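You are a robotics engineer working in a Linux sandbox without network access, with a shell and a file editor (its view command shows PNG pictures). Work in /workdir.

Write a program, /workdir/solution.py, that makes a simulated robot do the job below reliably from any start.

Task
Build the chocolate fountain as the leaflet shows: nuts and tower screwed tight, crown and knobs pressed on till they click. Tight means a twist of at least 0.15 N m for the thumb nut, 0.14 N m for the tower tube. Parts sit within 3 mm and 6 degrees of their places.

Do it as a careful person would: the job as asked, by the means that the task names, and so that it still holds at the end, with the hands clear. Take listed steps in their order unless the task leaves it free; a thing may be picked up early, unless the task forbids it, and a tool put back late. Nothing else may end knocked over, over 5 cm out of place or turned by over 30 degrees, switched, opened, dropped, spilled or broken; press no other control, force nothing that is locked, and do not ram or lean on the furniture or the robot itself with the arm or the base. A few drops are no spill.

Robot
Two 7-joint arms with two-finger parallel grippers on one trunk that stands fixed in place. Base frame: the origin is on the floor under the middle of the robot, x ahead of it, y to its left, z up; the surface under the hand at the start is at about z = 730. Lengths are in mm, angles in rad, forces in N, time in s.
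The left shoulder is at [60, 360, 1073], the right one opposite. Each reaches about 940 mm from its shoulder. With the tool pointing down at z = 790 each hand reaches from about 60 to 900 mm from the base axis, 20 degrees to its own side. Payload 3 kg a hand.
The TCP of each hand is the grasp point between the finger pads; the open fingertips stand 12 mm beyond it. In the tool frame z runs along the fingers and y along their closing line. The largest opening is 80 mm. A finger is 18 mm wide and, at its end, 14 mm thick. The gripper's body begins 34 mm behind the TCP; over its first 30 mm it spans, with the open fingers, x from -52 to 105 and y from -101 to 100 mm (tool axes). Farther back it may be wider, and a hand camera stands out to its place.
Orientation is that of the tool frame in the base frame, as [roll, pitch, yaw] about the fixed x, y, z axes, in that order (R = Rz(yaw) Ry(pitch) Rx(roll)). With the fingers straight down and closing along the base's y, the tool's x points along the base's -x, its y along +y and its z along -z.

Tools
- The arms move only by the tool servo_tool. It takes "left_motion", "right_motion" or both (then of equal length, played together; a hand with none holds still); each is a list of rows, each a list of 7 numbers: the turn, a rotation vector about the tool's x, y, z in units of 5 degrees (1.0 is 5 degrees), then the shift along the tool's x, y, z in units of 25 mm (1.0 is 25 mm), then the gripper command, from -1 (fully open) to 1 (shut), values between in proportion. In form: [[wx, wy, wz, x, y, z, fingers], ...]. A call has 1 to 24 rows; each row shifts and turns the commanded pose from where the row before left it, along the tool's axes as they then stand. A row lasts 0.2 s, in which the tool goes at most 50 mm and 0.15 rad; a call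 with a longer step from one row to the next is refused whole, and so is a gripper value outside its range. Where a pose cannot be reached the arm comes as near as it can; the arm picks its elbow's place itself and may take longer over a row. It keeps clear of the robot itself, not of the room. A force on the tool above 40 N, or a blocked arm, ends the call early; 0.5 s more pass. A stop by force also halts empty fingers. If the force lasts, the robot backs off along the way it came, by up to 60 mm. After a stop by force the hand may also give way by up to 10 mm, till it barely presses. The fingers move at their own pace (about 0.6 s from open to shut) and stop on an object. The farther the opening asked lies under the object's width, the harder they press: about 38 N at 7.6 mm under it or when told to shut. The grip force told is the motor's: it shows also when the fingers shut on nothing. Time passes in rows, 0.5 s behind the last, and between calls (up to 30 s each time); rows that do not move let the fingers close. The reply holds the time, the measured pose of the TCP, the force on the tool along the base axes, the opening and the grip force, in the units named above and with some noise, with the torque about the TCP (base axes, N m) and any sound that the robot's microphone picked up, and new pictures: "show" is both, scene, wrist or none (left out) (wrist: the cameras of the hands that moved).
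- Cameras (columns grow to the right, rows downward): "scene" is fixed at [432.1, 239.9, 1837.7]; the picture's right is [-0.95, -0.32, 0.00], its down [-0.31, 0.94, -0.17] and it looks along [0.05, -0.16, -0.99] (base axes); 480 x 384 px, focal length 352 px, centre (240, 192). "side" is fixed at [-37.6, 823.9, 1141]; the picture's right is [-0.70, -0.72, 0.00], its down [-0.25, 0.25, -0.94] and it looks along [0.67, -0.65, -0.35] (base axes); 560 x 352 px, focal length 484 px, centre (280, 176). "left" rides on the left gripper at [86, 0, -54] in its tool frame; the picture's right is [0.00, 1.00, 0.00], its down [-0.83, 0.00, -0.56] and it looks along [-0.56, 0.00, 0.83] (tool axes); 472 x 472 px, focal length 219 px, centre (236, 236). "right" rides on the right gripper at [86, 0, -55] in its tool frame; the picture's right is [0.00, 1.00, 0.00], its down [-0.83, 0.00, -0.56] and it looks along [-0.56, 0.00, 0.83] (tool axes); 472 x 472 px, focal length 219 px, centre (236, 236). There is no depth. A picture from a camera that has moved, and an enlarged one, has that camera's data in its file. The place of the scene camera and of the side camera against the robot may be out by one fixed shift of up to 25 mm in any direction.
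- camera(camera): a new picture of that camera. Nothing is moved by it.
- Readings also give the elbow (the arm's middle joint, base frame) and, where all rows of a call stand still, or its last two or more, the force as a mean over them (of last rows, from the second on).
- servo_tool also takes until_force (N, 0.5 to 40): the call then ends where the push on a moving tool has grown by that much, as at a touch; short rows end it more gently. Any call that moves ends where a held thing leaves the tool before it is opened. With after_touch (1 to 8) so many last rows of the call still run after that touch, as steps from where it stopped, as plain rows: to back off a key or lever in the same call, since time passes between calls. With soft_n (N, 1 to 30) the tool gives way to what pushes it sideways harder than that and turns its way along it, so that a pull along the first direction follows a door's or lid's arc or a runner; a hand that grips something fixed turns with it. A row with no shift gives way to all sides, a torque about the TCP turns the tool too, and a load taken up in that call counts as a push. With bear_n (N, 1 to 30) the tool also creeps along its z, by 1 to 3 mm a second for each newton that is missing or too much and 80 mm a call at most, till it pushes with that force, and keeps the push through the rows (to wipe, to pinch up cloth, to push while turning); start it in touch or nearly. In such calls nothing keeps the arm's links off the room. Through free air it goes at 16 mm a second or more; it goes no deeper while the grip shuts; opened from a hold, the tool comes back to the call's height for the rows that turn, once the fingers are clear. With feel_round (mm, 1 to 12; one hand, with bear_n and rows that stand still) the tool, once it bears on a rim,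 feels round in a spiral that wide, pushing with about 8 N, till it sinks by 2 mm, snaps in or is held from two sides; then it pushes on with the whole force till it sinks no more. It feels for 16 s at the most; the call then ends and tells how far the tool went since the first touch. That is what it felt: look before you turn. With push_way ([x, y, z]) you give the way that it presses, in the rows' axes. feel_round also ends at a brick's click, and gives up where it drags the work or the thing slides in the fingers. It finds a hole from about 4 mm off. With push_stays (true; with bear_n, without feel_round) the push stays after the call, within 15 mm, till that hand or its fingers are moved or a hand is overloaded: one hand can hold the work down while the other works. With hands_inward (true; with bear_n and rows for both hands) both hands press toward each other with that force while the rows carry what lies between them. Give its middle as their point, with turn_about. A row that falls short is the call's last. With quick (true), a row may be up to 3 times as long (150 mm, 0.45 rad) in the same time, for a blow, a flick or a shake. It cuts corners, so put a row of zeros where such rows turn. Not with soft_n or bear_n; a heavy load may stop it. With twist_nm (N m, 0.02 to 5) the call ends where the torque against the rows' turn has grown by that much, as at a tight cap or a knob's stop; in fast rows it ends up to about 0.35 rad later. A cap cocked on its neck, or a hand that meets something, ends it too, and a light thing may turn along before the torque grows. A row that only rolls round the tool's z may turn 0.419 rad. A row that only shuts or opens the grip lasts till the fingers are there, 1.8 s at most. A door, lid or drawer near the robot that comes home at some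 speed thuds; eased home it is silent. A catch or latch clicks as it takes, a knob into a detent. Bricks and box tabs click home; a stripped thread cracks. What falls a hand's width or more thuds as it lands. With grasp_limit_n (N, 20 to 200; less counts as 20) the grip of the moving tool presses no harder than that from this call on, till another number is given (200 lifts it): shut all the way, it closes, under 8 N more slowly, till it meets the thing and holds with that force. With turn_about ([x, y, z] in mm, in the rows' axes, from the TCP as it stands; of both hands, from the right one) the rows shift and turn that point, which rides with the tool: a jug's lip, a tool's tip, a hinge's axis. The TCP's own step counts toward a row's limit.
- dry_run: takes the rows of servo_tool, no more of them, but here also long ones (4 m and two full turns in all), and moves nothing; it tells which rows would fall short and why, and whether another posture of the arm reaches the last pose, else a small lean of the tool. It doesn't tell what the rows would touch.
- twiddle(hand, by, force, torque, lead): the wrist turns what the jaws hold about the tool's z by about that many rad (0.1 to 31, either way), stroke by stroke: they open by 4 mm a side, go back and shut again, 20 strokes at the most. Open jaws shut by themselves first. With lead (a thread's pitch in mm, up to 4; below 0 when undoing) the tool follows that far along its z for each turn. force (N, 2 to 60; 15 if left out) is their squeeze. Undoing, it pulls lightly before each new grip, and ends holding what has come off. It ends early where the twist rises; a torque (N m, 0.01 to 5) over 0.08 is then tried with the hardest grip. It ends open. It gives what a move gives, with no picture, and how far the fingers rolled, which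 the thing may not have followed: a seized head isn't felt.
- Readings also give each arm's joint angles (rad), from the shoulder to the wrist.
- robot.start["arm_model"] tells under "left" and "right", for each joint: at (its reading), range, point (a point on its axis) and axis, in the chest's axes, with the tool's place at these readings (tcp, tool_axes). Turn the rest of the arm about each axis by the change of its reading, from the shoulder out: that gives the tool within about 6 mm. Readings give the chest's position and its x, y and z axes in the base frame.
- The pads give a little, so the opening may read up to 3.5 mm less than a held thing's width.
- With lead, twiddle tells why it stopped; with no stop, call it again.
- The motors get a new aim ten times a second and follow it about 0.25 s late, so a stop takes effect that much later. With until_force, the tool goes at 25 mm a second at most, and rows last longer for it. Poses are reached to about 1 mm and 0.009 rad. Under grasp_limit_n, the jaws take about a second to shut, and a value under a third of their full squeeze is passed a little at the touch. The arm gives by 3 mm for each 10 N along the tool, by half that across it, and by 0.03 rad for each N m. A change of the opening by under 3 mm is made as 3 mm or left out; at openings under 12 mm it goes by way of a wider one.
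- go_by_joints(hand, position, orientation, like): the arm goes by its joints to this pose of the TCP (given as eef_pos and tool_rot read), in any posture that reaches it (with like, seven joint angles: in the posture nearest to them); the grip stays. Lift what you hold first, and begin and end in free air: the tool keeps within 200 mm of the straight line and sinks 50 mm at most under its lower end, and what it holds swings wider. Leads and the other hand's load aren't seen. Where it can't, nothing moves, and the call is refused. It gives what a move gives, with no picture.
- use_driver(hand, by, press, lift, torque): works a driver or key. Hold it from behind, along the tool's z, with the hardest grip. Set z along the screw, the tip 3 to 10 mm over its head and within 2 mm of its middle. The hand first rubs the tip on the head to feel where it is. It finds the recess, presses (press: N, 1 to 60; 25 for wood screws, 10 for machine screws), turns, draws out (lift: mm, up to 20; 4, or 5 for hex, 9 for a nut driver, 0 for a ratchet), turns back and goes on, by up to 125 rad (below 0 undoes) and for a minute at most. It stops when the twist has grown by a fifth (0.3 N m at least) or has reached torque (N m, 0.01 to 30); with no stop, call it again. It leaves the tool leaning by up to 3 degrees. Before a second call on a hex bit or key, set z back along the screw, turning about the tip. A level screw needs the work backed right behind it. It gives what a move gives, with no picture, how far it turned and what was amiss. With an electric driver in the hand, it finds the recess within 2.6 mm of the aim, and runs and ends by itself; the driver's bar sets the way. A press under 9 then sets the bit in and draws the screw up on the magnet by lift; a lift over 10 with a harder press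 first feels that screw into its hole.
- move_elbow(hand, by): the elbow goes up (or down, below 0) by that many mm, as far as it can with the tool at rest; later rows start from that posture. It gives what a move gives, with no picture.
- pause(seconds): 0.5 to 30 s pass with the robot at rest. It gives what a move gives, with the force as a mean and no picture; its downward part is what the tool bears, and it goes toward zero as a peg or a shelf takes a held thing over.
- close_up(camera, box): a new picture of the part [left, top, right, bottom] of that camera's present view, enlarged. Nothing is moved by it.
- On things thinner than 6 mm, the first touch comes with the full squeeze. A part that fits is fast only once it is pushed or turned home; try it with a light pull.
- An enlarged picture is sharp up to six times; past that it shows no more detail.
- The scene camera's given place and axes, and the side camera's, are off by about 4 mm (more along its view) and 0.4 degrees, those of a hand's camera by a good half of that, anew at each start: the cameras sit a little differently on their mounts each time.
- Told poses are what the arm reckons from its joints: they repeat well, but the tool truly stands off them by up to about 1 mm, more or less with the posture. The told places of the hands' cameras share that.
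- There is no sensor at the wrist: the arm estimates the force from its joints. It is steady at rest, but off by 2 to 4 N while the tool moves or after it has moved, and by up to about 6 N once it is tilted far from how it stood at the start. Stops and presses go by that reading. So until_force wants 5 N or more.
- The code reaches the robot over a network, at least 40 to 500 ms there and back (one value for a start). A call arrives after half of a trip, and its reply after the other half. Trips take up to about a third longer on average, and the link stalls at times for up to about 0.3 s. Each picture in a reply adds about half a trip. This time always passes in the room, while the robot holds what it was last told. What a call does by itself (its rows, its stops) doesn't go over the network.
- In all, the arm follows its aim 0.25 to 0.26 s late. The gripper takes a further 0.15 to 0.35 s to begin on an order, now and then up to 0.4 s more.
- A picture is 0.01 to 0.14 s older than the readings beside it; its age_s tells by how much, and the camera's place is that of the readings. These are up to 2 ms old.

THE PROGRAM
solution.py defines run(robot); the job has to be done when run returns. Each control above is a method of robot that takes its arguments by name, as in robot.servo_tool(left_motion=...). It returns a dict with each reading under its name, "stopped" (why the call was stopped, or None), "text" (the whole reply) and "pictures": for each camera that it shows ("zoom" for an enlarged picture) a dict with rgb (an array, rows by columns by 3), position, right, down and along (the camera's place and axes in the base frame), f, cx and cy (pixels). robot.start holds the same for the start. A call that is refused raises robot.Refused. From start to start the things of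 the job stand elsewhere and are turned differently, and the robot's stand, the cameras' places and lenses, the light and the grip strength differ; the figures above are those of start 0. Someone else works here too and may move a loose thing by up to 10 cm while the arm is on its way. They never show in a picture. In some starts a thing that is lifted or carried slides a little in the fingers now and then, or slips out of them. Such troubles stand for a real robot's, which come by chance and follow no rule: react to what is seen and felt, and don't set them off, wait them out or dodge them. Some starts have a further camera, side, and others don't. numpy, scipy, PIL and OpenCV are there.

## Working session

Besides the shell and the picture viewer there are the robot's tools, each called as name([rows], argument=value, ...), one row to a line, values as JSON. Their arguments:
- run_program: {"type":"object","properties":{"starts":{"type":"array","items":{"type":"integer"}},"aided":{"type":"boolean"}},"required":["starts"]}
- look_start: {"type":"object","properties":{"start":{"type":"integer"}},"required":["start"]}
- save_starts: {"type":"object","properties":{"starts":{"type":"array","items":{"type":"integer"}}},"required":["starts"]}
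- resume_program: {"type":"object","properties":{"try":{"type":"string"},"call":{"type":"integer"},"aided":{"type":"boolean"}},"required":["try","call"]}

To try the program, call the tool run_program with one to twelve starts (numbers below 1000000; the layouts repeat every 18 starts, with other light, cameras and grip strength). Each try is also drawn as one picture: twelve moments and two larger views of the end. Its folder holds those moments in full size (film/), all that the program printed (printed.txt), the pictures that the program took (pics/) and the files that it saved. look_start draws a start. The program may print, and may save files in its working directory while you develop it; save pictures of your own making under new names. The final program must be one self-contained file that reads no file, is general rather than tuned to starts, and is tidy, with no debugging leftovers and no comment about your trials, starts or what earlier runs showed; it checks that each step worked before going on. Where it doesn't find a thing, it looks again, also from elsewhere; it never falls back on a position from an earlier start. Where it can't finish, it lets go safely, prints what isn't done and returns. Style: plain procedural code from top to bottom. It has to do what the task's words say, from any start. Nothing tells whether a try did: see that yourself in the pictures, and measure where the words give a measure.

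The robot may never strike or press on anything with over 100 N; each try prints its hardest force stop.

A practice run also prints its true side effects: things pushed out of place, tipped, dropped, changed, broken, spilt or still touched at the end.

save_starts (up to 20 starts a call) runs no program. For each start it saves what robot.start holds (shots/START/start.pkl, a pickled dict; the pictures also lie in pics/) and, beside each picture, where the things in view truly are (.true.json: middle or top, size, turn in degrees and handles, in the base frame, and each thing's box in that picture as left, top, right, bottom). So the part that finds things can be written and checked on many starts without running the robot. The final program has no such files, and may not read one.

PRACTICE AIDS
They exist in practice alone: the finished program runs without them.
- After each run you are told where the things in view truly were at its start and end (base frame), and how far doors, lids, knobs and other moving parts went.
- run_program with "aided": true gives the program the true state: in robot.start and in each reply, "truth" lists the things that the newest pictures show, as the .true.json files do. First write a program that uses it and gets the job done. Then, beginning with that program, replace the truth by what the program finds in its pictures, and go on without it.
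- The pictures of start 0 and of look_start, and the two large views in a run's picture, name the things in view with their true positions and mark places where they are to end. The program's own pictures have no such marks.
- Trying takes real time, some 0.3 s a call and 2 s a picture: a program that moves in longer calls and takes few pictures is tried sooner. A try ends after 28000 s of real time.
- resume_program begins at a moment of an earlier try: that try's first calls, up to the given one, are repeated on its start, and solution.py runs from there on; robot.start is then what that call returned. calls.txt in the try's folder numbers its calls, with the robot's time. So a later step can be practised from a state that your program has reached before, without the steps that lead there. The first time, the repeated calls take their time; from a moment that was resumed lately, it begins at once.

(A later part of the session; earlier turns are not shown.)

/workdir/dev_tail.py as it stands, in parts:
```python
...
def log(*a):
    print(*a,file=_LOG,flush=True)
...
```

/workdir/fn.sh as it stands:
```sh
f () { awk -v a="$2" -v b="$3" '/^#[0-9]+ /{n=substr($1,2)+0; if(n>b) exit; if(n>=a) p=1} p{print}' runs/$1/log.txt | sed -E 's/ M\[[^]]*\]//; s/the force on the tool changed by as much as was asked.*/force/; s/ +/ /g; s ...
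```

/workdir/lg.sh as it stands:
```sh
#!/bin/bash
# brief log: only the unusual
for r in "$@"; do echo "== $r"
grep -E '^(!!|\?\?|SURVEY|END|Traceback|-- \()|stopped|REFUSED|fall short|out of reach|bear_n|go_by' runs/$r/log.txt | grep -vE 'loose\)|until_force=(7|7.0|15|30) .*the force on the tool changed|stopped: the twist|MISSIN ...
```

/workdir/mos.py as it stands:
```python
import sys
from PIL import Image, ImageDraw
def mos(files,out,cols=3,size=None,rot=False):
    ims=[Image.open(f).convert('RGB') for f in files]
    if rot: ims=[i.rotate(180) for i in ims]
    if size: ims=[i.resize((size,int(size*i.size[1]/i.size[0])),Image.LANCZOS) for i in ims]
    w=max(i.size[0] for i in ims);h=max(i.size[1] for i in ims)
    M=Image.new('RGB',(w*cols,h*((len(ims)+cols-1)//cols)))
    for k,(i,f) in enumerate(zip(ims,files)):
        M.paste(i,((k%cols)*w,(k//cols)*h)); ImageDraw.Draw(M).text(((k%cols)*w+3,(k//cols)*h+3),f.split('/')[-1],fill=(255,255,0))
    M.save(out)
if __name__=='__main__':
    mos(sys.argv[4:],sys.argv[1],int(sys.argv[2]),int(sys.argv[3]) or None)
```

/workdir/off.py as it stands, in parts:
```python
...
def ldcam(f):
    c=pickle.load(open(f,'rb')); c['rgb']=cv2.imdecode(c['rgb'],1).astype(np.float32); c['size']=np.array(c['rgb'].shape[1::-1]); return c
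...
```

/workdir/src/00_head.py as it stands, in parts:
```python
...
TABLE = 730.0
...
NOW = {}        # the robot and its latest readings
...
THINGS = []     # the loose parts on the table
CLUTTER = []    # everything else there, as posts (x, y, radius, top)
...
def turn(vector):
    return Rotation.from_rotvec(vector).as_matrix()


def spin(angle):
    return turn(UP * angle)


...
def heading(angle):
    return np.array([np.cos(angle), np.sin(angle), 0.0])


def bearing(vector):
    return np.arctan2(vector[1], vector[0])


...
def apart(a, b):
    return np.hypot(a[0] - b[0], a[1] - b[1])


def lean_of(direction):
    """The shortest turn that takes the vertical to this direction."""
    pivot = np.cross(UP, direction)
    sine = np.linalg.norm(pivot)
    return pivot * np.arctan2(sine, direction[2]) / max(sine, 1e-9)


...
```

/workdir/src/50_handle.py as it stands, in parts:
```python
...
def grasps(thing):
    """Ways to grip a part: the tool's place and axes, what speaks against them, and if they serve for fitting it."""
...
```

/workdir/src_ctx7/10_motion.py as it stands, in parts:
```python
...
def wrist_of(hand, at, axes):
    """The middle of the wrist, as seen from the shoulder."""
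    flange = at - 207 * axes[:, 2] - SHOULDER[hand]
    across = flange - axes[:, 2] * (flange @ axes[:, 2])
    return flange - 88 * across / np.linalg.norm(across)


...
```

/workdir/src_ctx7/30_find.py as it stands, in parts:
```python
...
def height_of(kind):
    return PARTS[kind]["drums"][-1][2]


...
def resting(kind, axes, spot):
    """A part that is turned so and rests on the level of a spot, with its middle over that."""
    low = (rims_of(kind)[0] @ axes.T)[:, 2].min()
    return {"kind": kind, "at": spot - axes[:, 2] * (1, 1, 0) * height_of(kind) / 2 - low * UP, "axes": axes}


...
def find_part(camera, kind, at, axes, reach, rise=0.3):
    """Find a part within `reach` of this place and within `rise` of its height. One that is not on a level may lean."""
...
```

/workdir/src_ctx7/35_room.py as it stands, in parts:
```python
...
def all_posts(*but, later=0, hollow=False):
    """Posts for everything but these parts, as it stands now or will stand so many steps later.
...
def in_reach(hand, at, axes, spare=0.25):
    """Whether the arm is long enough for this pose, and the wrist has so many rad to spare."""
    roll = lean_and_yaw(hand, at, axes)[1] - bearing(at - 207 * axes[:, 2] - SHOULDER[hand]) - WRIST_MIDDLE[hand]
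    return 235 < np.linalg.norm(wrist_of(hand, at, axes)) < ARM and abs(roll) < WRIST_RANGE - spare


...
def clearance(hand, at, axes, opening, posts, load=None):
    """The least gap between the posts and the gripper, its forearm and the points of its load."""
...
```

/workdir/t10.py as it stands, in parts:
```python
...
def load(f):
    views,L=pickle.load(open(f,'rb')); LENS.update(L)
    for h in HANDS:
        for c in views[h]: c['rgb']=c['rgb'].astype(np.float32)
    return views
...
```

```bash
cd /workdir; cat > t40.py <<'EOF'
exec(open('/workdir/off.py').read())
import re,sys
def flipped(kind, at, axes):
    middle = at + axes[:, 2] * height_of(kind) / 2
    g = resting(kind, spin(np.pi) @ axes, np.append(middle[:2], TABLE))
    return g['at'], g['axes']
for run in sorted(glob.glob('/workdir/runs/039*')+glob.glob('/workdir/runs/04[02]*')):
    L=open(run+'/log.txt').read().split('\n'); n=0; finds=[]; out=[]
    for l in L:
        m=re.match(r'#(\d+)',l)
        if m: n=int(m.group(1))
        m=re.search(r'find tube \[(.*?)\]',l)
        if m: finds.append((n,np.array(m.group(1).split(),float)))
        m=re.search(r'pick tube \w+ \[(.*?)\]',l)
        if m and finds:
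            p=np.array(m.group(1).split(),float); k,at=finds[-1]; finds=[]
            if at[2]<735: continue
            f=[f for f in (f'{run}/c{j:03d}.pkl' for j in (k+1,k+2)) if glob.glob(f)][0]
            c=ldcam(f); A=spin(bearing(p-at))@turn((0,1.62,0))
            a=find_part(c,'tube',at+(3,-4,0),A,14.,7.3); b=find_part(c,'tube',*flipped('tube',at+(3,-4,0),A),14.,7.3)
            out.append(f'{a[2]:.2f}/{b[2]:.2f}')
    print(run[-3:],' '.join(out),end=' | ',flush=True)
EOF
OMP_NUM_THREADS=1 python3 t40.py
```

```text
120 0.75/0.56 | 121 0.86/0.54 0.79/0.44 | 122 0.75/0.41 | 123 0.80/0.50 0.82/0.55 | 125 0.65/0.32 | 129 0.91/0.57 0.84/0.43 | 130 0.72/0.50 | 136 0.86/0.54 0.83/0.46 | 200 0.74/0.55 0.87/0.53 | 201 0.74/0.34 0.61/0.42 | 202 0.78/0.56 | 203 0.73/0.49 0.70/0.46 | 204 0.75/0.50 | 205 0.75/0.50 | 206 0.84/0.52 0.85/0.55 | 207 0.83/0.43 0.75/0.48 | 208 0.77/0.45 0.77/0.50 | 209 0.82/0.51 0.74/0.55 | 210 0.80/0.50 0.79/0.49 | 211 0.82/0.33 0.83/0.57 | 300 0.83/0.45 0.86/0.55 0.69/0.42 | 301 0.84/0.51 0.78/0.49 | 302 0.63/0.43 | 303 0.80/0.56 | 304 0.42/0.43 | 305 0.70/0.25 | 306 0.82/0.54 | 307 0.73/0.50 | 308 0.54/0.80 | 309 0.80/0.45 | 
```

```bash
cd /workdir; grep -nE -B3 -A3 'find tube' runs/042_start304/log.txt | sed -E 's/ +/ /g; s/ j\[[^]]*\]//; s/ F\[.*//' | cut -c1-160; grep -A30 'pick tube' runs/042_start304/log.txt | grep -E 'loc' | head -4; cd runs/042_start304; k=$(grep -B3 -m1 'find tube' log.txt | grep -oE '^#[0-9]+' | tail -1 | tr -d '#'); python3 ../../mos.py ../../v/a.png 2 560 o$(printf %03d $((k+1)))* o$(printf %03d $((k+2)))*
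```

```text
221--- tube t 873.1
222-#182 dry every row is in reach
223-#183 servo right=17 t879 [ 672.9 -188.2 877.8]
224: find tube [ 601.28 -164.4 745.03] moved [ 5.12 3.59 -8.18] share 0.51
225: find tube [ 601.19 -164.43 745.2 ] moved [-0.09 -0.03 0.17] share 0.6
226-#186 dry every row is in reach
227- pick tube right [ 655.97 -180.84 755.34] lean 0.21 room 5.1
228-#187 servo right=8 t884 [ 655.8 -180.9 801.4]
    loc [480.58 -89.36 812.45] moved [ 0.22 -2.56  1.55] tilt [-47.09  -0.96] dyaw 0.5 share 0.53
    loc [479.85 -88.45 811.03] moved [-0.51 -1.66  0.13] tilt [-43.49   0.27] dyaw -0.3 share 0.61
    loc [480.55 -88.19 812.05] moved [0.7  0.26 1.02] tilt [-45.4   0. ] dyaw 0.2 share 0.64
    loc [712.66  -1.98 730.01] moved [0.48 0.8  0.01] tilt [-0. -0.] dyaw -0.0 share 0.96
```

View /workdir/v/a.png

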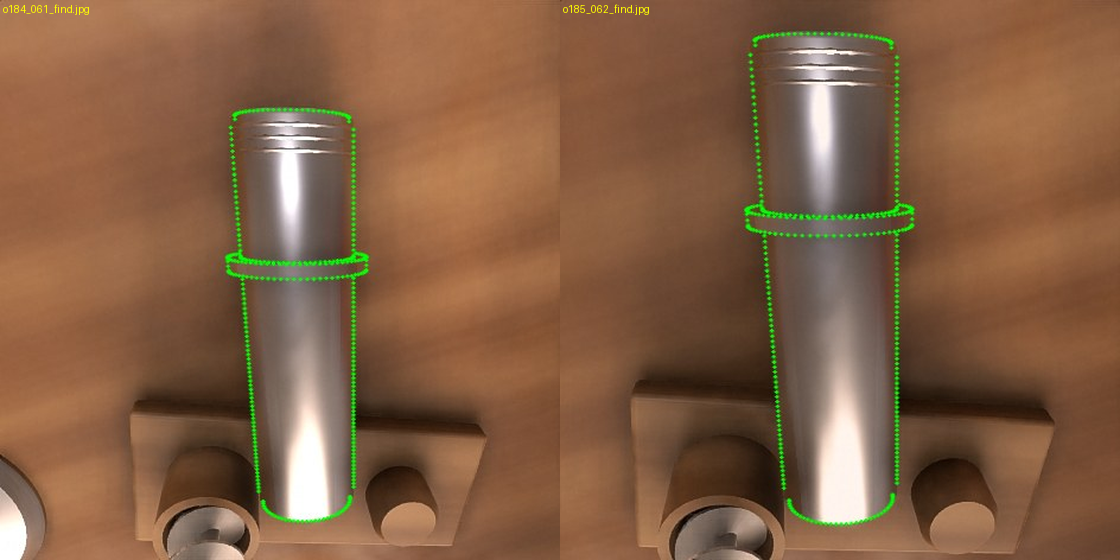

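```bash
cd /workdir; cat > t40.py <<'EOF'
exec(open('/workdir/off.py').read())
import re,sys
def flip(kind, at, axes): return at + axes[:, 2] * height_of(kind), axes @ turn((np.pi, 0, 0))
runs=sorted(glob.glob('/workdir/runs/039*')+glob.glob('/workdir/runs/04[02]*'))
for run in runs[int(sys.argv[1])::2]:
    L=open(run+'/log.txt').read().split('\n'); n=0; finds=[]; out=[]
    for l in L:
        m=re.match(r'#(\d+)',l)
        if m: n=int(m.group(1))
        m=re.search(r'find tube \[(.*?)\]',l)
        if m: finds.append((n,np.array(m.group(1).split(),float)))
        m=re.search(r'pick tube \w+ \[(.*?)\]',l)
        if m and finds:
            p=np.array(m.group(1).split(),float); k,at=finds[-1]; finds=[]
            if at[2]<735: continue
            cs=[ldcam(f'{run}/c{j:03d}.pkl') for j in (k+1,k+2)]
            d=bearing(p-at); mid=np.append((at+heading(d)*62)[:2]+(3,-4),TABLE)
            for way in (0,np.pi):
                g=resting('tube',spin(d+way)@turn((0,1.62,0)),mid); g=g['at'],g['axes']; s=''
                for c,reach in zip(cs,(14.,2.)):
                    fits=[find_part(c,'tube',*x,reach,0.3+reach/2) for x in (g,flip('tube',*g))]
                    b=max(fits,key=lambda f:f[2]); g=b[:2]
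                    s=f'{fits[0][2]:.2f}/{fits[1][2]:.2f}'
                out.append(s+('' if g[1][:,2]@heading(d)>0 else ' REV')+(f' e{np.linalg.norm(g[0]-at):.0f}' if np.linalg.norm(g[0]-at)>1.5 else ''))
    print(run[-3:],' '.join(out),end=' | ',flush=True)
EOF
export OMP_NUM_THREADS=1; python3 t40.py 0 > m1.txt & python3 t40.py 1 > m2.txt; wait; cat m1.txt m2.txt
```

```text
120 0.74/0.53 0.71/0.54 | 122 0.79/0.56 0.78/0.56 | 125 0.65/0.39 0.38/0.18 e4 | 130 0.75/0.52 0.69/0.52 | 200 0.80/0.55 0.78/0.55 0.84/0.54 0.83/0.52 | 202 0.82/0.54 0.81/0.53 | 204 0.75/0.48 0.77/0.51 | 206 0.80/0.53 0.81/0.54 0.83/0.53 0.65/0.47 e2 | 208 0.81/0.53 0.81/0.54 0.79/0.52 0.74/0.53 | 210 0.83/0.53 0.76/0.47 0.79/0.52 0.79/0.51 | 300 0.85/0.61 0.84/0.60 0.85/0.54 0.85/0.54 0.69/0.47 0.69/0.47 e2 | 302 0.71/0.43 0.71/0.44 | 304 0.65/0.43 e2 0.61/0.45 | 306 0.81/0.55 0.74/0.54 | 308 0.82/0.53 REV e124 0.82/0.54 REV e124 | 121 0.81/0.54 0.73/0.54 0.74/0.49 0.68/0.46 e2 | 123 0.82/0.54 0.83/0.55 0.85/0.57 0.86/0.58 | 129 0.88/0.56 0.89/0.57 0.80/0.48 0.80/0.48 | 136 0.86/0.54 0.87/0.54 0.79/0.49 0.78/0.45 | 201 0.77/0.50 0.78/0.47 0.62/0.42 e3 0.63/0.43 e3 | 203 0.75/0.52 0.75/0.53 0.68/0.49 0.68/0.49 | 205 0.76/0.51 0.71/0.51 e2 | 207 0.84/0.50 0.84/0.49 0.74/0.51 0.74/0.51 | 209 0.82/0.58 0.83/0.59 0.77/0.55 0.76/0.55 | 211 0.85/0.56 0.85/0.56 0.86/0.58 0.86/0.58 | 301 0.80/0.52 0.81/0.52 0.75/0.47 0.75/0.46 | 303 0.73/0.55 0.74/0.52 e2 | 305 0.70/0.43 0.42/0.37 e7 | 307 0.69/0.49 0.64/0.46 e3 | 309 0.83/0.55 0.77/0.48 e2 | 
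```

```bash
cd /workdir; . ./fn.sh; f 042_start305 44 53 260; echo; f 042_start307 69 76 260; grep -A3 'pick seal' runs/042_start307/log.txt | head -1; grep -B2 'pick seal' runs/042_start307/log.txt | cut -c1-150; grep 'find seal' runs/042_start307/log.txt
```

```text
#44 servo right=5 t104 [645.1 45. 834.1] F[ 0.3 1.2 -2.1] o3.0 g39.0 
 loc [718.14 85.82 809.86] moved [0.02 0.18 0.14] tilt [-0.17 -0.22] dyaw 0.1 share 0.79
 loc [718.17 85.9 809.83] moved [0.05 0.27 0.11] tilt [-0.15 -0.21] dyaw 0.1 share 0.8
#46 servo right=3 t106 [646. 45.4 834.4] F[ 0.3 0.6 -2.4] o3.0 g38.8 
#47 servo right=3 t108 [646.3 44.2 834.9] F[ 0.7 1.3 -2.2] o3.0 g38.6 
#48 servo right=3 t109 [646. 44.3 834.2] F[ 0.9 1.9 -2.2] o3.0 g38.9 
#49 servo right=17 until_force=7.0 t113 [645.3 44.7 804. ] F[ 1.5 -0.1 2.2] o3.0 g39.6 stops so far: 1, the hardest at 40 N | stopped in row 17 (right hand): the force on the tool passed its limit at 40 N (the readings are from after the stop); the commanded p
#50 servo right=1 t115 [645.3 44.8 804.1] F[1.6 0.8 2.5] o13.8 g0.2 stops so far: 1, the hardest at 40 N
#51 servo right=2 t116 [645.4 44.5 839.4] F[0.3 0. 1.7] o13.8 g0.0 stops so far: 1, the hardest at 40 N
 loc [719.05 85.05 779.34] moved [ 0.17 -0.62 -0.66] tilt [ 0. -0.] dyaw -0.0 share 0.57
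=== checkpoint 01 call 52
-- seal t 116.0
#53 dry every row is in reach

#69 dry every row is in reach
 pick seal right [514.71 -78.04 743. ] lean 0.0 room 20.6
#70 servo right=5 t144 [514.5 -78.4 762.9] F[-1.3 -0.5 -1.5] o37.9 g0.3 
#71 servo right=4 until_force=9 t146 [515.3 -77.6 743.6] F[-1.3 0. -1. ] o37.9 g0.1 
#72 servo right=3 t147 [514.8 -78.1 743.1] F[-0.6 1.5 0.9] o37.9 g1.0 
#73 servo right=1 t148 [514.6 -78.2 743.1] F[-1.1 -0.3 -2.1] o29.0 g0.1 stops so far: 1, the hardest at 40 N | stopped in row 1 (right hand): the force on the tool passed its limit at 40 N (the readings are from after the stop); the commanded pose is now the m
#74 servo right=3 t150 [514.8 -78.1 743.1] F[-0.8 0.2 -1.4] o23.8 g2.5 stops so far: 1, the hardest at 40 N
#75 servo right=3 t152 [514.4 -78.6 782.8] F[-1.1 0.5 -1.7] o23.8 g2.9 stops so far: 1, the hardest at 40 N
#76 servo right=8 t154 [684.5 -13.2 850.2] F[ 0. 0.1 -1.9] o23.8 g2.7 stops so far: 1, the hardest at 40 N
 loc [719.12 -64.15 730. ] moved [-0.3 -0.2 -0. ] tilt [0. 0.] dyaw -0.0 share 0.6
 loc [719.26 -64.21 730. ] moved [-0.17 -0.27 -0. ] tilt [0. 0.] dyaw -0.4 share 0.62
 loc [683.48 -12.12 837.38] moved [-0.95 1. 0.28] tilt [-0.16 0.14] dyaw 0.0 share 0.59
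 loc [683.53 -12.64 837.81] moved [-0.91 0.48 0.71] tilt [-0.79 1.12] dyaw 1.0 share 0.79
   pick seal right [514.71 -78.04 743.  ] lean 0.0 room 20.6
    find seal [514.71 -78.04 730.  ] moved [ 0.02 -0.04 -0.  ] share 0.92
#69 dry every row is in reach
   pick seal right [514.71 -78.04 743.  ] lean 0.0 room 20.6
    find seal [514.69 -78.   730.  ] moved [-3.49  0.5  -0.  ] share 0.93
    find seal [514.71 -78.04 730.  ] moved [ 0.02 -0.04 -0.  ] share 0.92
```

```bash
cd /workdir; . ./fn.sh; ./lg.sh 042_start300 042_start304 042_start303 042_start306 | grep -v go_by | cut -c1-200; grep -n -B7 'fingers met' runs/042_start300/log.txt | sed -E 's/ +/ /g; s/ M\[[^]]*\]//; s/the force on the tool changed.*/force/' | cut -c1-200; grep -B12 'no hand can' runs/042_start304/log.txt | sed -E 's/ +/ /g; s/ M\[[^]]*\]//' | cut -c1-200; grep 'pick medium' runs/042_start304/log.txt; grep SURVEY runs/042_start304/log.txt | grep -oE "\('medium[^)]*\)|MISSING.*"
```

```text
== 042_start300
SURVEY MISSING ['sleeve']
?? HOLD moved basin [-2.9 -0.03 -0.29] 0.8
#59 servo left=1 t117 [673.1 126.8 742.5] F[ 1.4 1.3 -0.2] o22.8 g3.8 j[ 0.7 0.9 -0.4] stopped in row 1 (left hand): the held thing left the tool; the commanded pose is now the measured one
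#185 servo left=8 until_force=9 t869 [681.8 -89.6 754.4] F[0.2 1.6 0.3] o47.5 g0.1 j[0.3 1.3 0.5] stopped in row 8 (left hand): force
!! TROUBLE the fingers met something on their way to the tube
-- (set down tube )
?? HOLD moved auger [-1.85 -0.71 -0.91] 0.2
#278 servo right=3 bear_n=8 feel_round=3 push_way=[0.02799634147675039, 0.0015920286373314035, 0.9996067578346672] t1162 [542.5 25.6 932.8] F[-0.8 0.5 -0.1] o12.0 g37.1 j[0.5 0.4 0.2] the right tool w
#376 servo left=20 t1313 [ 369.7 -351. 964.5] F[ 0.4 -0.3 -1.6] o79.9 g0.1 j[0.9 0.9 0.4] left hand : row 12 (row 12: the arm would meet the other arm; short by 16.0 mm and 0.017 rad)
!! TROUBLE the left hand did not get where it was sent
#475 servo right=3 bear_n=8 feel_round=3 push_way=[-0.0029999955000020256, -0.0005926508881604561, 0.9999953243850317] t1471 [431.5 -14.9 773.3] F[0. 3.1 0. ] o23.5 g37.5 j[0.7 0.5 0. ] the right tool
END 16 1486.0
== 042_start304
?? HOLD moved basin [5.76 0.86 0.14] 0.2
!! TROUBLE no hand can get at the medium tier
SURVEY MISSING ['medium tier']
!! TROUBLE the medium tier was not found
-- (set down medium tier )
#452 servo right=3 bear_n=8 feel_round=3 push_way=[-0.0019999986666669333, 0.001592649731182057, 0.9999967317307428] t1474 [601.5 -42.7 773.8] F[-0.9 -0.1 3.8] o24.1 g30.8 j[ 1.2 0.9 -0.7] the right t
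END 16 1494.8
== 042_start303
?? HOLD moved basin [ 4.47 0.28 -0.81] 1.0
#61 servo right=1 t119 [377.8 215.6 742.7] F[-0.6 2.4 0.8] o23.1 g3.8 j[0.6 0.9 0.5] stopped in row 1 (right hand): the held thing left the tool; the commanded pose is now the measured one
?? HOLD moved tube [0.5 0.01 1.96] 1.0
#224 servo right=4 t1035 [ 615.3 -265.5 927.6] F[-0.9 1.7 -0.8] o0.0 g26.6 j[-0. 0.2 0.2] stopped in row 4 (right hand): the held thing left the tool; the commanded pose is now the measured one
!! TROUBLE the auger could not be lifted
-- (again auger [ 615.06 -265.28 787.75] )
-- (again found False [] )
#271 servo left=14 t1145 [755.6 130.4 885. ] F[-0.4 1.9 0. ] o0.0 g23.7 j[0.3 0.8 0.1] stopped in row 7 (left hand): the held thing left the tool; the commanded pose is now the measured one
!! TROUBLE the left hand did not get where it was sent
-- (again large tier [755.57 130.42 856.31] )
-- (again found False [] )
END 16 1452.7
== 042_start306
-- (set down white knob )
?? HOLD moved auger [ 1.75 -0.7 -2.61] 0.8
#253 servo left=3 bear_n=8 feel_round=3 push_way=[0.008999878500492074, -0.0055923979357852815, 0.999943862060418] t1136 [671.1 142.4 933. ] F[-2.6 5.5 7.4] o12.2 g28.3 j[0.2 0.4 0.2] the left tool we
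#354 servo right=3 t1311 [ 483. -222. 795.] F[ 0. -0.3 0.2] o20.7 g0.0 j[0.2 0.3 0.1] stopped in row 3 (right hand): the held thing left the tool; the commanded pose is now the measured one
!! TROUBLE the small tier could not be lifted
-- (again small tier [ 483.18 -221.96 770.32] )
-- (again found False [] )
!! TROUBLE the crown has slipped out of the fingers
#402 servo left=17 t1407 [445.9 -16.1 800. ] F[-2.8 -2.5 -1.3] o0.0 g22.2 j[0.4 0.5 0.4] stopped in row 1 (left hand): the held thing left the tool; the commanded pose is now the measured one
-- (again crown [446.47 -19.39 768.92] )
-- (again found False [] )
!! TROUBLE the crown is not where it was seen
-- (again crown [446.47 -19.39 768.92] )
-- (again found False [] )
END 16 1620.4
221- find tube [685.47 -32.12 753.63] moved [-7.68 4.61 0.54] share 0.83
222- find tube [685.44 -32.11 753.64] moved [-0.04 0.02 0.01] share 0.85
223-#183 dry every row is in reach
224- pick tube left [681.48 -89.9 750.79] lean 0.05 room -0.5
225-#184 servo left=4 t866 [681.2 -90.5 798. ] F[ 1. -0.4 -2. ] o47.5 g0.1 j[0.3 1.2 0.6] 
226-#185 servo left=8 until_force=9 t869 [681.8 -89.6 754.4] F[0.2 1.6 0.3] o47.5 g0.1 j[0.3 1.3 0.5] stopped in row 8 (left hand): force
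227-#186 servo left=1 until_force=9 t869 [681.8 -89.6 754.4] F[0.7 1.9 5.5] o47.5 g0.1 j[0.3 1.3 0.5] 
228:!! TROUBLE the fingers met something on their way to the tube
 loc [754.85 -17.93 946.29] moved [0.63 1.3 0.23] tilt [ 0.8 -0.15] dyaw 0.4 share 0.6
#275 servo left=6 t1151 [711.3 -1.9 957. ] F[-0.4 0.7 -0.3] o42.1 g30.6 j[0.5 0.7 0.1] 
 loc [712.45 -1.49 941.99] moved [ 0.03 -0.03 0.16] tilt [-0.22 0.06] dyaw -0.0 share 0.62
 loc [711.51 -0.79 942.73] moved [-0.91 0.67 0.9 ] tilt [0.08 0.37] dyaw 0.1 share 0.88
#277 servo left=3 t1153 [712.7 -2.4 956.2] F[-2.4 1.1 -0.5] o42.1 g30.9 j[0.5 0.8 0.1] 
#278 servo left=24 until_force=7.0 t1158 [712.3 -3.1 908.7] F[-1.4 1. 1.4] o42.1 g31.3 j[0.5 0.8 0. ] 
#279 servo left=5 until_force=7.0 t1160 [712.6 -3.4 901. ] F[-2.5 0.9 3. ] o42.1 g31.3 j[0.5 0.8 0. ] 
#280 servo left=1 t1161 [712.9 -3.5 901. ] F[-3.4 0.9 3.5] o53.3 g0.0 j[0.5 0.8 0. ] 
#281 servo left=2 t1162 [712.4 -3.1 933.4] F[-0.8 0.8 -2.2] o53.3 g0.1 j[0.5 0.8 0. ] 
 loc [712.77 -2.03 848.71] moved [-0.02 -0.39 0.41] tilt [-0. -0.] dyaw -0.0 share 0.63
=== checkpoint 10 call 282
-- medium tier t 1162.1
!! TROUBLE no hand can get at the medium tier
   pick medium tier right [ 943.34 -350.32  759.86] lean 0.78 room 14.7
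   pick medium tier right [ 480.28 -241.03  757.01] lean 0.0 room 40.0
('medium tier', [944.0, -356.0], 0.84)
MISSING []
MISSING ['medium tier']
('medium tier', [943.0, -349.0], 0.72)
MISSING []
```

```bash
cd /workdir; cat src/35_room.py
```

```text
# ---------------------------------------------------------------- room for the hands

def steps_left():
    """The steps that are still to do, each knob with the pin of its colour."""
    pins = FOUNTAIN.get("pins", {})
    return [(kind, place + pins.get(kind, 0), mouth) for kind, place, mouth in STEPS[len(FOUNTAIN["on"]):]]


def on_base(points):
    """Points given in the frame of the fountain's base, in the robot's frame."""
    return FOUNTAIN["at"] + np.asarray(points, float) @ FOUNTAIN["axes"].T


def posts_at(posts, at, axes):
    """Posts (x, y, radius, top) given in a thing's own frame, in the base frame."""
    return [(*(at + axes @ (x, y, 0))[:2], radius, at[2] + top) for x, y, radius, top in posts]


def middle_of(thing):
    return thing["at"] + thing["axes"][:, 2] * height_of(thing["kind"]) / 2


def rims_at(thing):
    return placed(rims_of(thing["kind"]), thing["at"], thing["axes"])[0]


def posts_of(thing, core=False):
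    """Upright cylinders that cover a part, or only the room that nothing else can share with it."""
    kind, at, along = thing["kind"], thing["at"], thing["axes"][:, 2]
    drums = [drum for drum in PARTS[kind]["drums"] if not core or drum[0] <= core_of(kind)]
    if not is_lying(thing["axes"]):
        x, y, _ = middle_of(thing)
        return [(x, y, radius, at[2] + max(low * along[2], high * along[2])) for radius, low, high in drums]
    posts = []
    for radius, low, high in drums:
        for z in np.clip(np.linspace(low + 2, high - 2, int(high - low) // 9 + 1), 4, height_of(kind) - 4):
            for side in np.linspace(6 - radius, radius - 6, int(radius) // 6 + 1):
                x, y, level = at + z * along + side * np.cross(UP, along)
                posts.append((x, y, 6.0, level + radius))
    return posts


def fountain_posts(fitted, hollow=False):
    posts = [(0, 0, 80, 17), (0, 0, 77, 34), (0, 0, 74, 50), (0, 0, 3, 75)] + [(x, y, 3, 70) for x, y, _ in STUDS]
    posts += [(x, y, 24, 24) for x in (-88, -120) for y in (-38, 0, 38)] + [(x, y, 3, 35) for x, y, _ in PINS]
    for kind, (x, y, z) in fitted:
        if kind == "basin" and hollow:
            posts += [(*out * heading(angle)[:2], 4, z + high) for angle in np.radians(np.arange(0, 360, 5))
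                      for out, high in ((77, 17), (84, 32))]
        else:
            posts += [(x, y, radius, z + high) for radius, _, high in PARTS[kind]["drums"]]
    return posts_at(posts, FOUNTAIN["at"], FOUNTAIN["axes"])


def in_basin(thing):
    return apart(middle_of(thing), FOUNTAIN["at"]) < 80


def all_posts(*but, later=0, hollow=False):
    """Posts for everything but these parts, as it stands now or will stand so many steps later.

    The basin counts as solid unless the fingers are to go into it."""
    steps = steps_left()[:later]
    gone = {kind for kind, _, _ in steps} - {kind for kind, _, _ in steps_left()[later:]}
    things = [thing for thing in THINGS if thing["kind"] not in gone and not any(thing is other for other in but)]
    loose = [post for thing in things for post in posts_of(thing)]
    fitted = FOUNTAIN["on"] + [(kind, place) for kind, place, _ in steps]
    return np.array([*CLUTTER, *loose, *fountain_posts(fitted, hollow or any(map(in_basin, but)))])


@functools.cache
def gripper_points(opening):
    """Points on the gripper's underside, in the tool's frame: the fingers first."""
    fingers = [(x, side * (opening / 2 + out), z) for side in (-1, 1) for x in (-9, 0, 9)
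               for out, z in ((0, 12), (14, 12), (20, -10), (26, -27))]
    palm = [(x, y, -37) for x in (-24, 0, 24) for y in np.linspace(-102, 102, 13)]
    palm += [(x, y, -37) for x in np.linspace(-24, 24, 7) for y in (-17, -8, 0, 8, 17)]
    palm += [(x, y, z) for x in (-31, 31) for y in np.linspace(-102, 102, 7) for z in (-50, -105)]
    box = [(x, y, z) for x in (-52, -40) for y in (-30, 0, 30) for z in (-47, -85)]
    camera = [(x, y, z) for x, z in ((45, -60), (62, -60), (78, -48), (95, -52), (110, -66), (110, -85))
              for y in (-14, 0, 14)]
    return np.array(fingers + palm + box + camera, float), len(fingers)


def in_reach(hand, at, axes, spare=0.25):
    """Whether the arm is long enough for this pose, and the wrist has so many rad to spare."""
    roll = lean_and_yaw(hand, at, axes)[1] - bearing(at - 207 * axes[:, 2] - SHOULDER[hand]) - WRIST_MIDDLE[hand]
    return 235 < np.linalg.norm(wrist_of(hand, at, axes)) < ARM and abs(roll) < WRIST_RANGE - spare


def least_gap(points, radii, posts):
    sideways = np.hypot(points[:, :1] - posts[:, 0], points[:, 1:2] - posts[:, 1]) - posts[:, 2]
    above = points[:, 2:] - posts[:, 3]
    gaps = np.where((sideways > 0) & (above > 0), np.hypot(sideways, above), np.maximum(sideways, above))
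    return (gaps - radii).min(initial=40.0)


def clearance(hand, at, axes, opening, posts, load=None):
    """The least gap between the posts and the gripper, its forearm and the points of its load."""
    own, fingers = gripper_points(opening)
    points = (own if load is None else np.vstack([own, load])) @ axes.T + at
    low, high = points.min(0) - 40, points.max(0) + 40
    near = np.all((posts[:, :2] + posts[:, 2:3] > low[:2]) & (posts[:, :2] - posts[:, 2:3] < high[:2]), axis=1)
    wrist = wrist_of(hand, at, axes)
    length = np.linalg.norm(wrist)
    upward = UP - wrist * wrist[2] / length ** 2
    elbow = 0.45 * wrist + 0.7 * upward / np.linalg.norm(upward) * np.sqrt(max(360 ** 2 - length ** 2 / 4, 0))
    arm = np.array([at - 130 * axes[:, 2], at - 200 * axes[:, 2], *np.linspace(wrist, elbow, 6) + SHOULDER[hand]])
    radii = np.array([[50], [60], [80], [80], [70], [65], [65], [65]])
    return min(points[fingers:len(own), 2].min() - TABLE, (arm[:, 2:] - radii).min() - TABLE,
               least_gap(points, 0, posts[near & (posts[:, 3] > low[2])]), least_gap(arm, radii, posts))


def load_of(hand):
    return rims_at(HELD[hand]) if hand in HELD else None


def unwind(hand):
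    """Go up and aside by the joints, into the arm's plain posture."""
    at, axes = pose(hand)
    glide(hand, *drawn_in(hand, np.append(at[:2], max(at[2], TABLE + 390)), axes), step=30.0)
    side = np.sign(SHOULDER[hand][1])
    call("go_by_joints", hand=hand, position=[460.0, 440.0 * side, TABLE + 390], orientation=[np.pi, 0.0, np.pi],
         like=[-0.2, -0.5, 0.0, 2.4, 0.0, 1.2, -0.2])


def travel(hand, at, axes):
    """Go up, across at the lowest height that is clear, and down to a pose, slowly at the end."""
    posts, load = all_posts(), load_of(hand)
    opening = max(JAWS[hand], NOW[hand + "_opening"])
    for attempt in range(2):
        if attempt or abs(NOW[hand + "_joint angles"][0]) > 2.0:
            unwind(hand)
        start = pose(hand)
        for height in np.arange(min(start[0][2], at[2]), TABLE + 420, 10):
            ends = [(np.append(there[:2], max(there[2], height)), turned) for there, turned in (start, (at, axes))]
            way = [*ends, *route(hand, *ends, height, 0.3)]
            if all(clearance(hand, *each, opening, posts, load) > 14 for each in way):
                break
        poses = route(hand, start, (at, axes), height)
        poses += [(at + rise * UP, axes) for rise in (39, 26, 13, 0) if at[2] + rise < poses[-1][0][2]]
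        reply = play(hand, rows_through(hand, poses) + still(hand, 2))
        if "at its end" not in reply["text"] or np.linalg.norm(pose(hand)[0] - at) < 4:
            break
    check_free(hand)
    if reply["stopped"] or np.linalg.norm(pose(hand)[0] - at) > 12:
        raise Trouble(f"the {hand} hand did not get where it was sent")


def park(hand):
    at = np.array([380.0, 520.0 * np.sign(SHOULDER[hand][1]), TABLE + 330])
    if np.linalg.norm(pose(hand)[0] - at) > 30:
        travel(hand, at, facing(0))


def make_way_for(hand):
    park(other_than(hand))


def arm_follows(hand, poses):
    """Whether the arm, by a dry run, gets to the first of these poses and on through the others."""
    way = route(hand, pose(hand), poses[0], max(poses[0][0][2], TABLE + 150))
    rows = rows_through(hand, way[len(way) // 12::len(way) // 12 + 1] + poses, 1000.0, 1.5)
    return "fall short" not in call("dry_run", **{hand + "_motion": rows})["text"]


def shows(hand, at, axes, points):
    """Whether the camera would see nearly all these points from this pose, past the fingers and what they hold."""
    lens = lens_at(hand, at, axes)
    seen = in_view(lens, points)
    if hand in HELD:
        there, turned = at + axes @ HELD[hand]["at"], axes @ HELD[hand]["axes"]
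        drums = [(radius + 2, low, high) for radius, low, high in PARTS[HELD[hand]["kind"]]["drums"]]
        seen &= ~hidden((points - there) @ turned, (lens["at"] - there) @ turned, drums)
    return seen.mean() > 0.87


def go_to_see(hand, points, axes, up):
    """Go to the lowest clear pose that shows these points from so far up at least, turned so if that can be."""
    posts, load = all_posts(), load_of(hand)
    top = np.append((points.min(0) + points.max(0))[:2] / 2, points[:, 2].max())
    points = points[::len(points) // 24 + 1]
    lean, yaw = lean_and_yaw(hand, top, axes)
    outward = 0.35 * np.cross(heading(bearing(top - SHOULDER[hand])), UP)
    for tilt, extra, rise, across, along in itertools.product(
            (lean, outward), (0, -0.4, 0.4, -0.9, 0.9, np.pi), range(0, 200, 20), (0, 45, -45), (69, 86, 43, 17, 0)):
        axes = facing(yaw + extra, tilt)
        at = top - axes @ (along, across, 0) * (1, 1, 0) + (up + rise) * UP
        if (in_reach(hand, at, axes, 0.1) and shows(hand, at, axes, points)
                and clearance(hand, at, axes, JAWS[hand], posts, load) > 9):
            return travel(hand, at, axes)
    raise Trouble("there is no room to take a close look")
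```

```bash
cd /workdir; cat > t41.py <<'EOF'
exec(open('/workdir/off.py').read())
n,st,now=pickle.load(open('runs/042_start304/ck_10.pkl','rb'))
for k,v in st.items():
    if k in globals():
        g=globals()[k]; g.extend(v) if isinstance(g,list) else g.update(v)
NOW.update(now)
t=[t for t in THINGS if t['kind']=='medium tier'][0]; print(t['at'])
posts=all_posts(t)
for at,axes,cost,fits in grasps(t):
    w=np.linalg.norm(wrist_of('right',at,axes))
    if w<725: print(round(w),np.degrees(lean_of(-axes[:,2])).round(),round(cost/25,2),in_reach('right',at,axes),round(clearance('right',at,axes,55,posts),1),round(clearance('right',at,axes,55,posts[:1]*0),1))
print([ (round(c[0]),round(c[1]),round(c[3])) for c in CLUTTER if apart(c,t['at'])<260])
print([ (c['kind'],c['at']) for c in THINGS if apart(c['at'],t['at'])<300])
EOF
python3 t41.py
```

```text
[ 943.95 -355.92  730.  ]
724 [ -0. -32.   0.] 0.55 False 24.6 24.6
713 [ -0. -45.   0.] 0.78 False -0.6 -0.6
717 [ -0. -57.   0.] 1.0 False -34.9 -27.8
714 [ 12. -43.   0.] 0.78 False -0.6 -0.6
714 [ 15. -55.   0.] 1.0 False -27.8 -27.8
720 [ 22. -39.   0.] 0.78 False -0.6 -0.6
715 [ 29. -50.   0.] 1.0 False -27.8 -27.8
720 [-22. -39.   0.] 0.78 False 26.7 26.7
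715 [-29. -50.   0.] 1.0 False 10.7 10.7
714 [-12. -43.   0.] 0.78 False 24.1 26.7
714 [-15. -55.   0.] 1.0 False -6.8 10.7
724 [ -0. -32.   0.] 0.55 False 40.0 40.0
713 [ -0. -45.   0.] 0.78 False 14.9 26.7
717 [ -0. -57.   0.] 1.0 False -34.9 -13.1
714 [ 12. -43.   0.] 0.78 False 24.7 26.7
714 [ 15. -55.   0.] 1.0 False -9.7 10.7
720 [ 22. -39.   0.] 0.78 False 26.7 26.7
715 [ 29. -50.   0.] 1.0 False 0.0 10.7
720 [-22. -39.   0.] 0.78 False -0.6 -0.6
715 [-29. -50.   0.] 1.0 False -27.8 -27.8
714 [-12. -43.   0.] 0.78 False -0.6 -0.6
714 [-15. -55.   0.] 1.0 False -27.8 -27.8
[(774, -546, 756), (774, -510, 797), (774, -498, 797), (774, -474, 767), (786, -522, 797), (786, -510, 806), (786, -498, 797), (786, -486, 788), (786, -474, 797), (798, -522, 806), (798, -510, 813), (798, -498, 806), (798, -486, 806), (798, -474, 815), (810, -534, 802), (810, -522, 815), (810, -510, 815), (810, -498, 815), (822, -582, 788), (822, -570, 778), (822, -558, 778), (834, -582, 797), (834, -570, 788), (834, -558, 788), (846, -594, 797), (846, -582, 797), (846, -570, 797), (894, -138, 767), (906, -138, 787), (906, -126, 772), (918, -150, 790), (918, -138, 787), (918, -126, 792), (930, -150, 806), (930, -138, 806), (930, -126, 806), (930, -102, 823), (942, -150, 831), (942, -138, 831), (942, -126, 823), (942, -114, 823), (942, -102, 823), (954, -150, 843), (954, -138, 847), (954, -126, 823), (954, -114, 839), (954, -102, 839), (966, -150, 859), (966, -138, 880), (966, -126, 874), (966, -114, 854), (966, -102, 854), (978, -150, 892), (978, -138, 892), (978, -126, 886), (978, -114, 886), (978, -102, 880), (990, -150, 908), (990, -138, 903), (990, -126, 914), (990, -114, 898), (990, -102, 892), (1002, -150, 928), (1002, -138, 928), (1002, -126, 927), (1002, -114, 923), (1014, -150, 936), (1014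, -138, 945), (1014, -126, 957), (1014, -114, 936), (1026, -138, 966), (1026, -126, 949), (1026, -114, 941), (1038, -138, 964), (1038, -126, 960), (1038, -114, 951), (1050, -138, 964), (1050, -126, 964), (1086, -402, 897), (1086, -390, 897), (1086, -366, 897), (1086, -342, 897), (1086, -330, 897), (1086, -306, 897), (1086, -270, 897), (1098, -498, 892), (1098, -486, 892), (1098, -414, 897), (1098, -402, 897), (1098, -390, 897), (1098, -378, 897), (1098, -366, 897), (1098, -354, 897), (1098, -342, 897), (1098, -330, 897), (1098, -318, 897), (1098, -306, 897), (1098, -294, 897), (1098, -282, 897), (1098, -270, 897), (1098, -258, 897), (1110, -426, 897), (1110, -414, 897), (1110, -402, 897), (1110, -378, 897), (1110, -354, 897), (1110, -330, 897), (1110, -318, 897), (1110, -306, 897), (1110, -294, 897), (1110, -282, 897), (1110, -258, 897), (713, -238, 775), (723, -265, 742), (705, -257, 742), (730, -249, 742), (711, -241, 742), (737, -234, 742), (744, -219, 742), (751, -203, 742), (757, -188, 742), (764, -173, 742)]
[('small tier', array([ 693.13, -344.37,  730.  ])), ('medium tier', array([ 943.95, -355.92,  730.  ]))]
```

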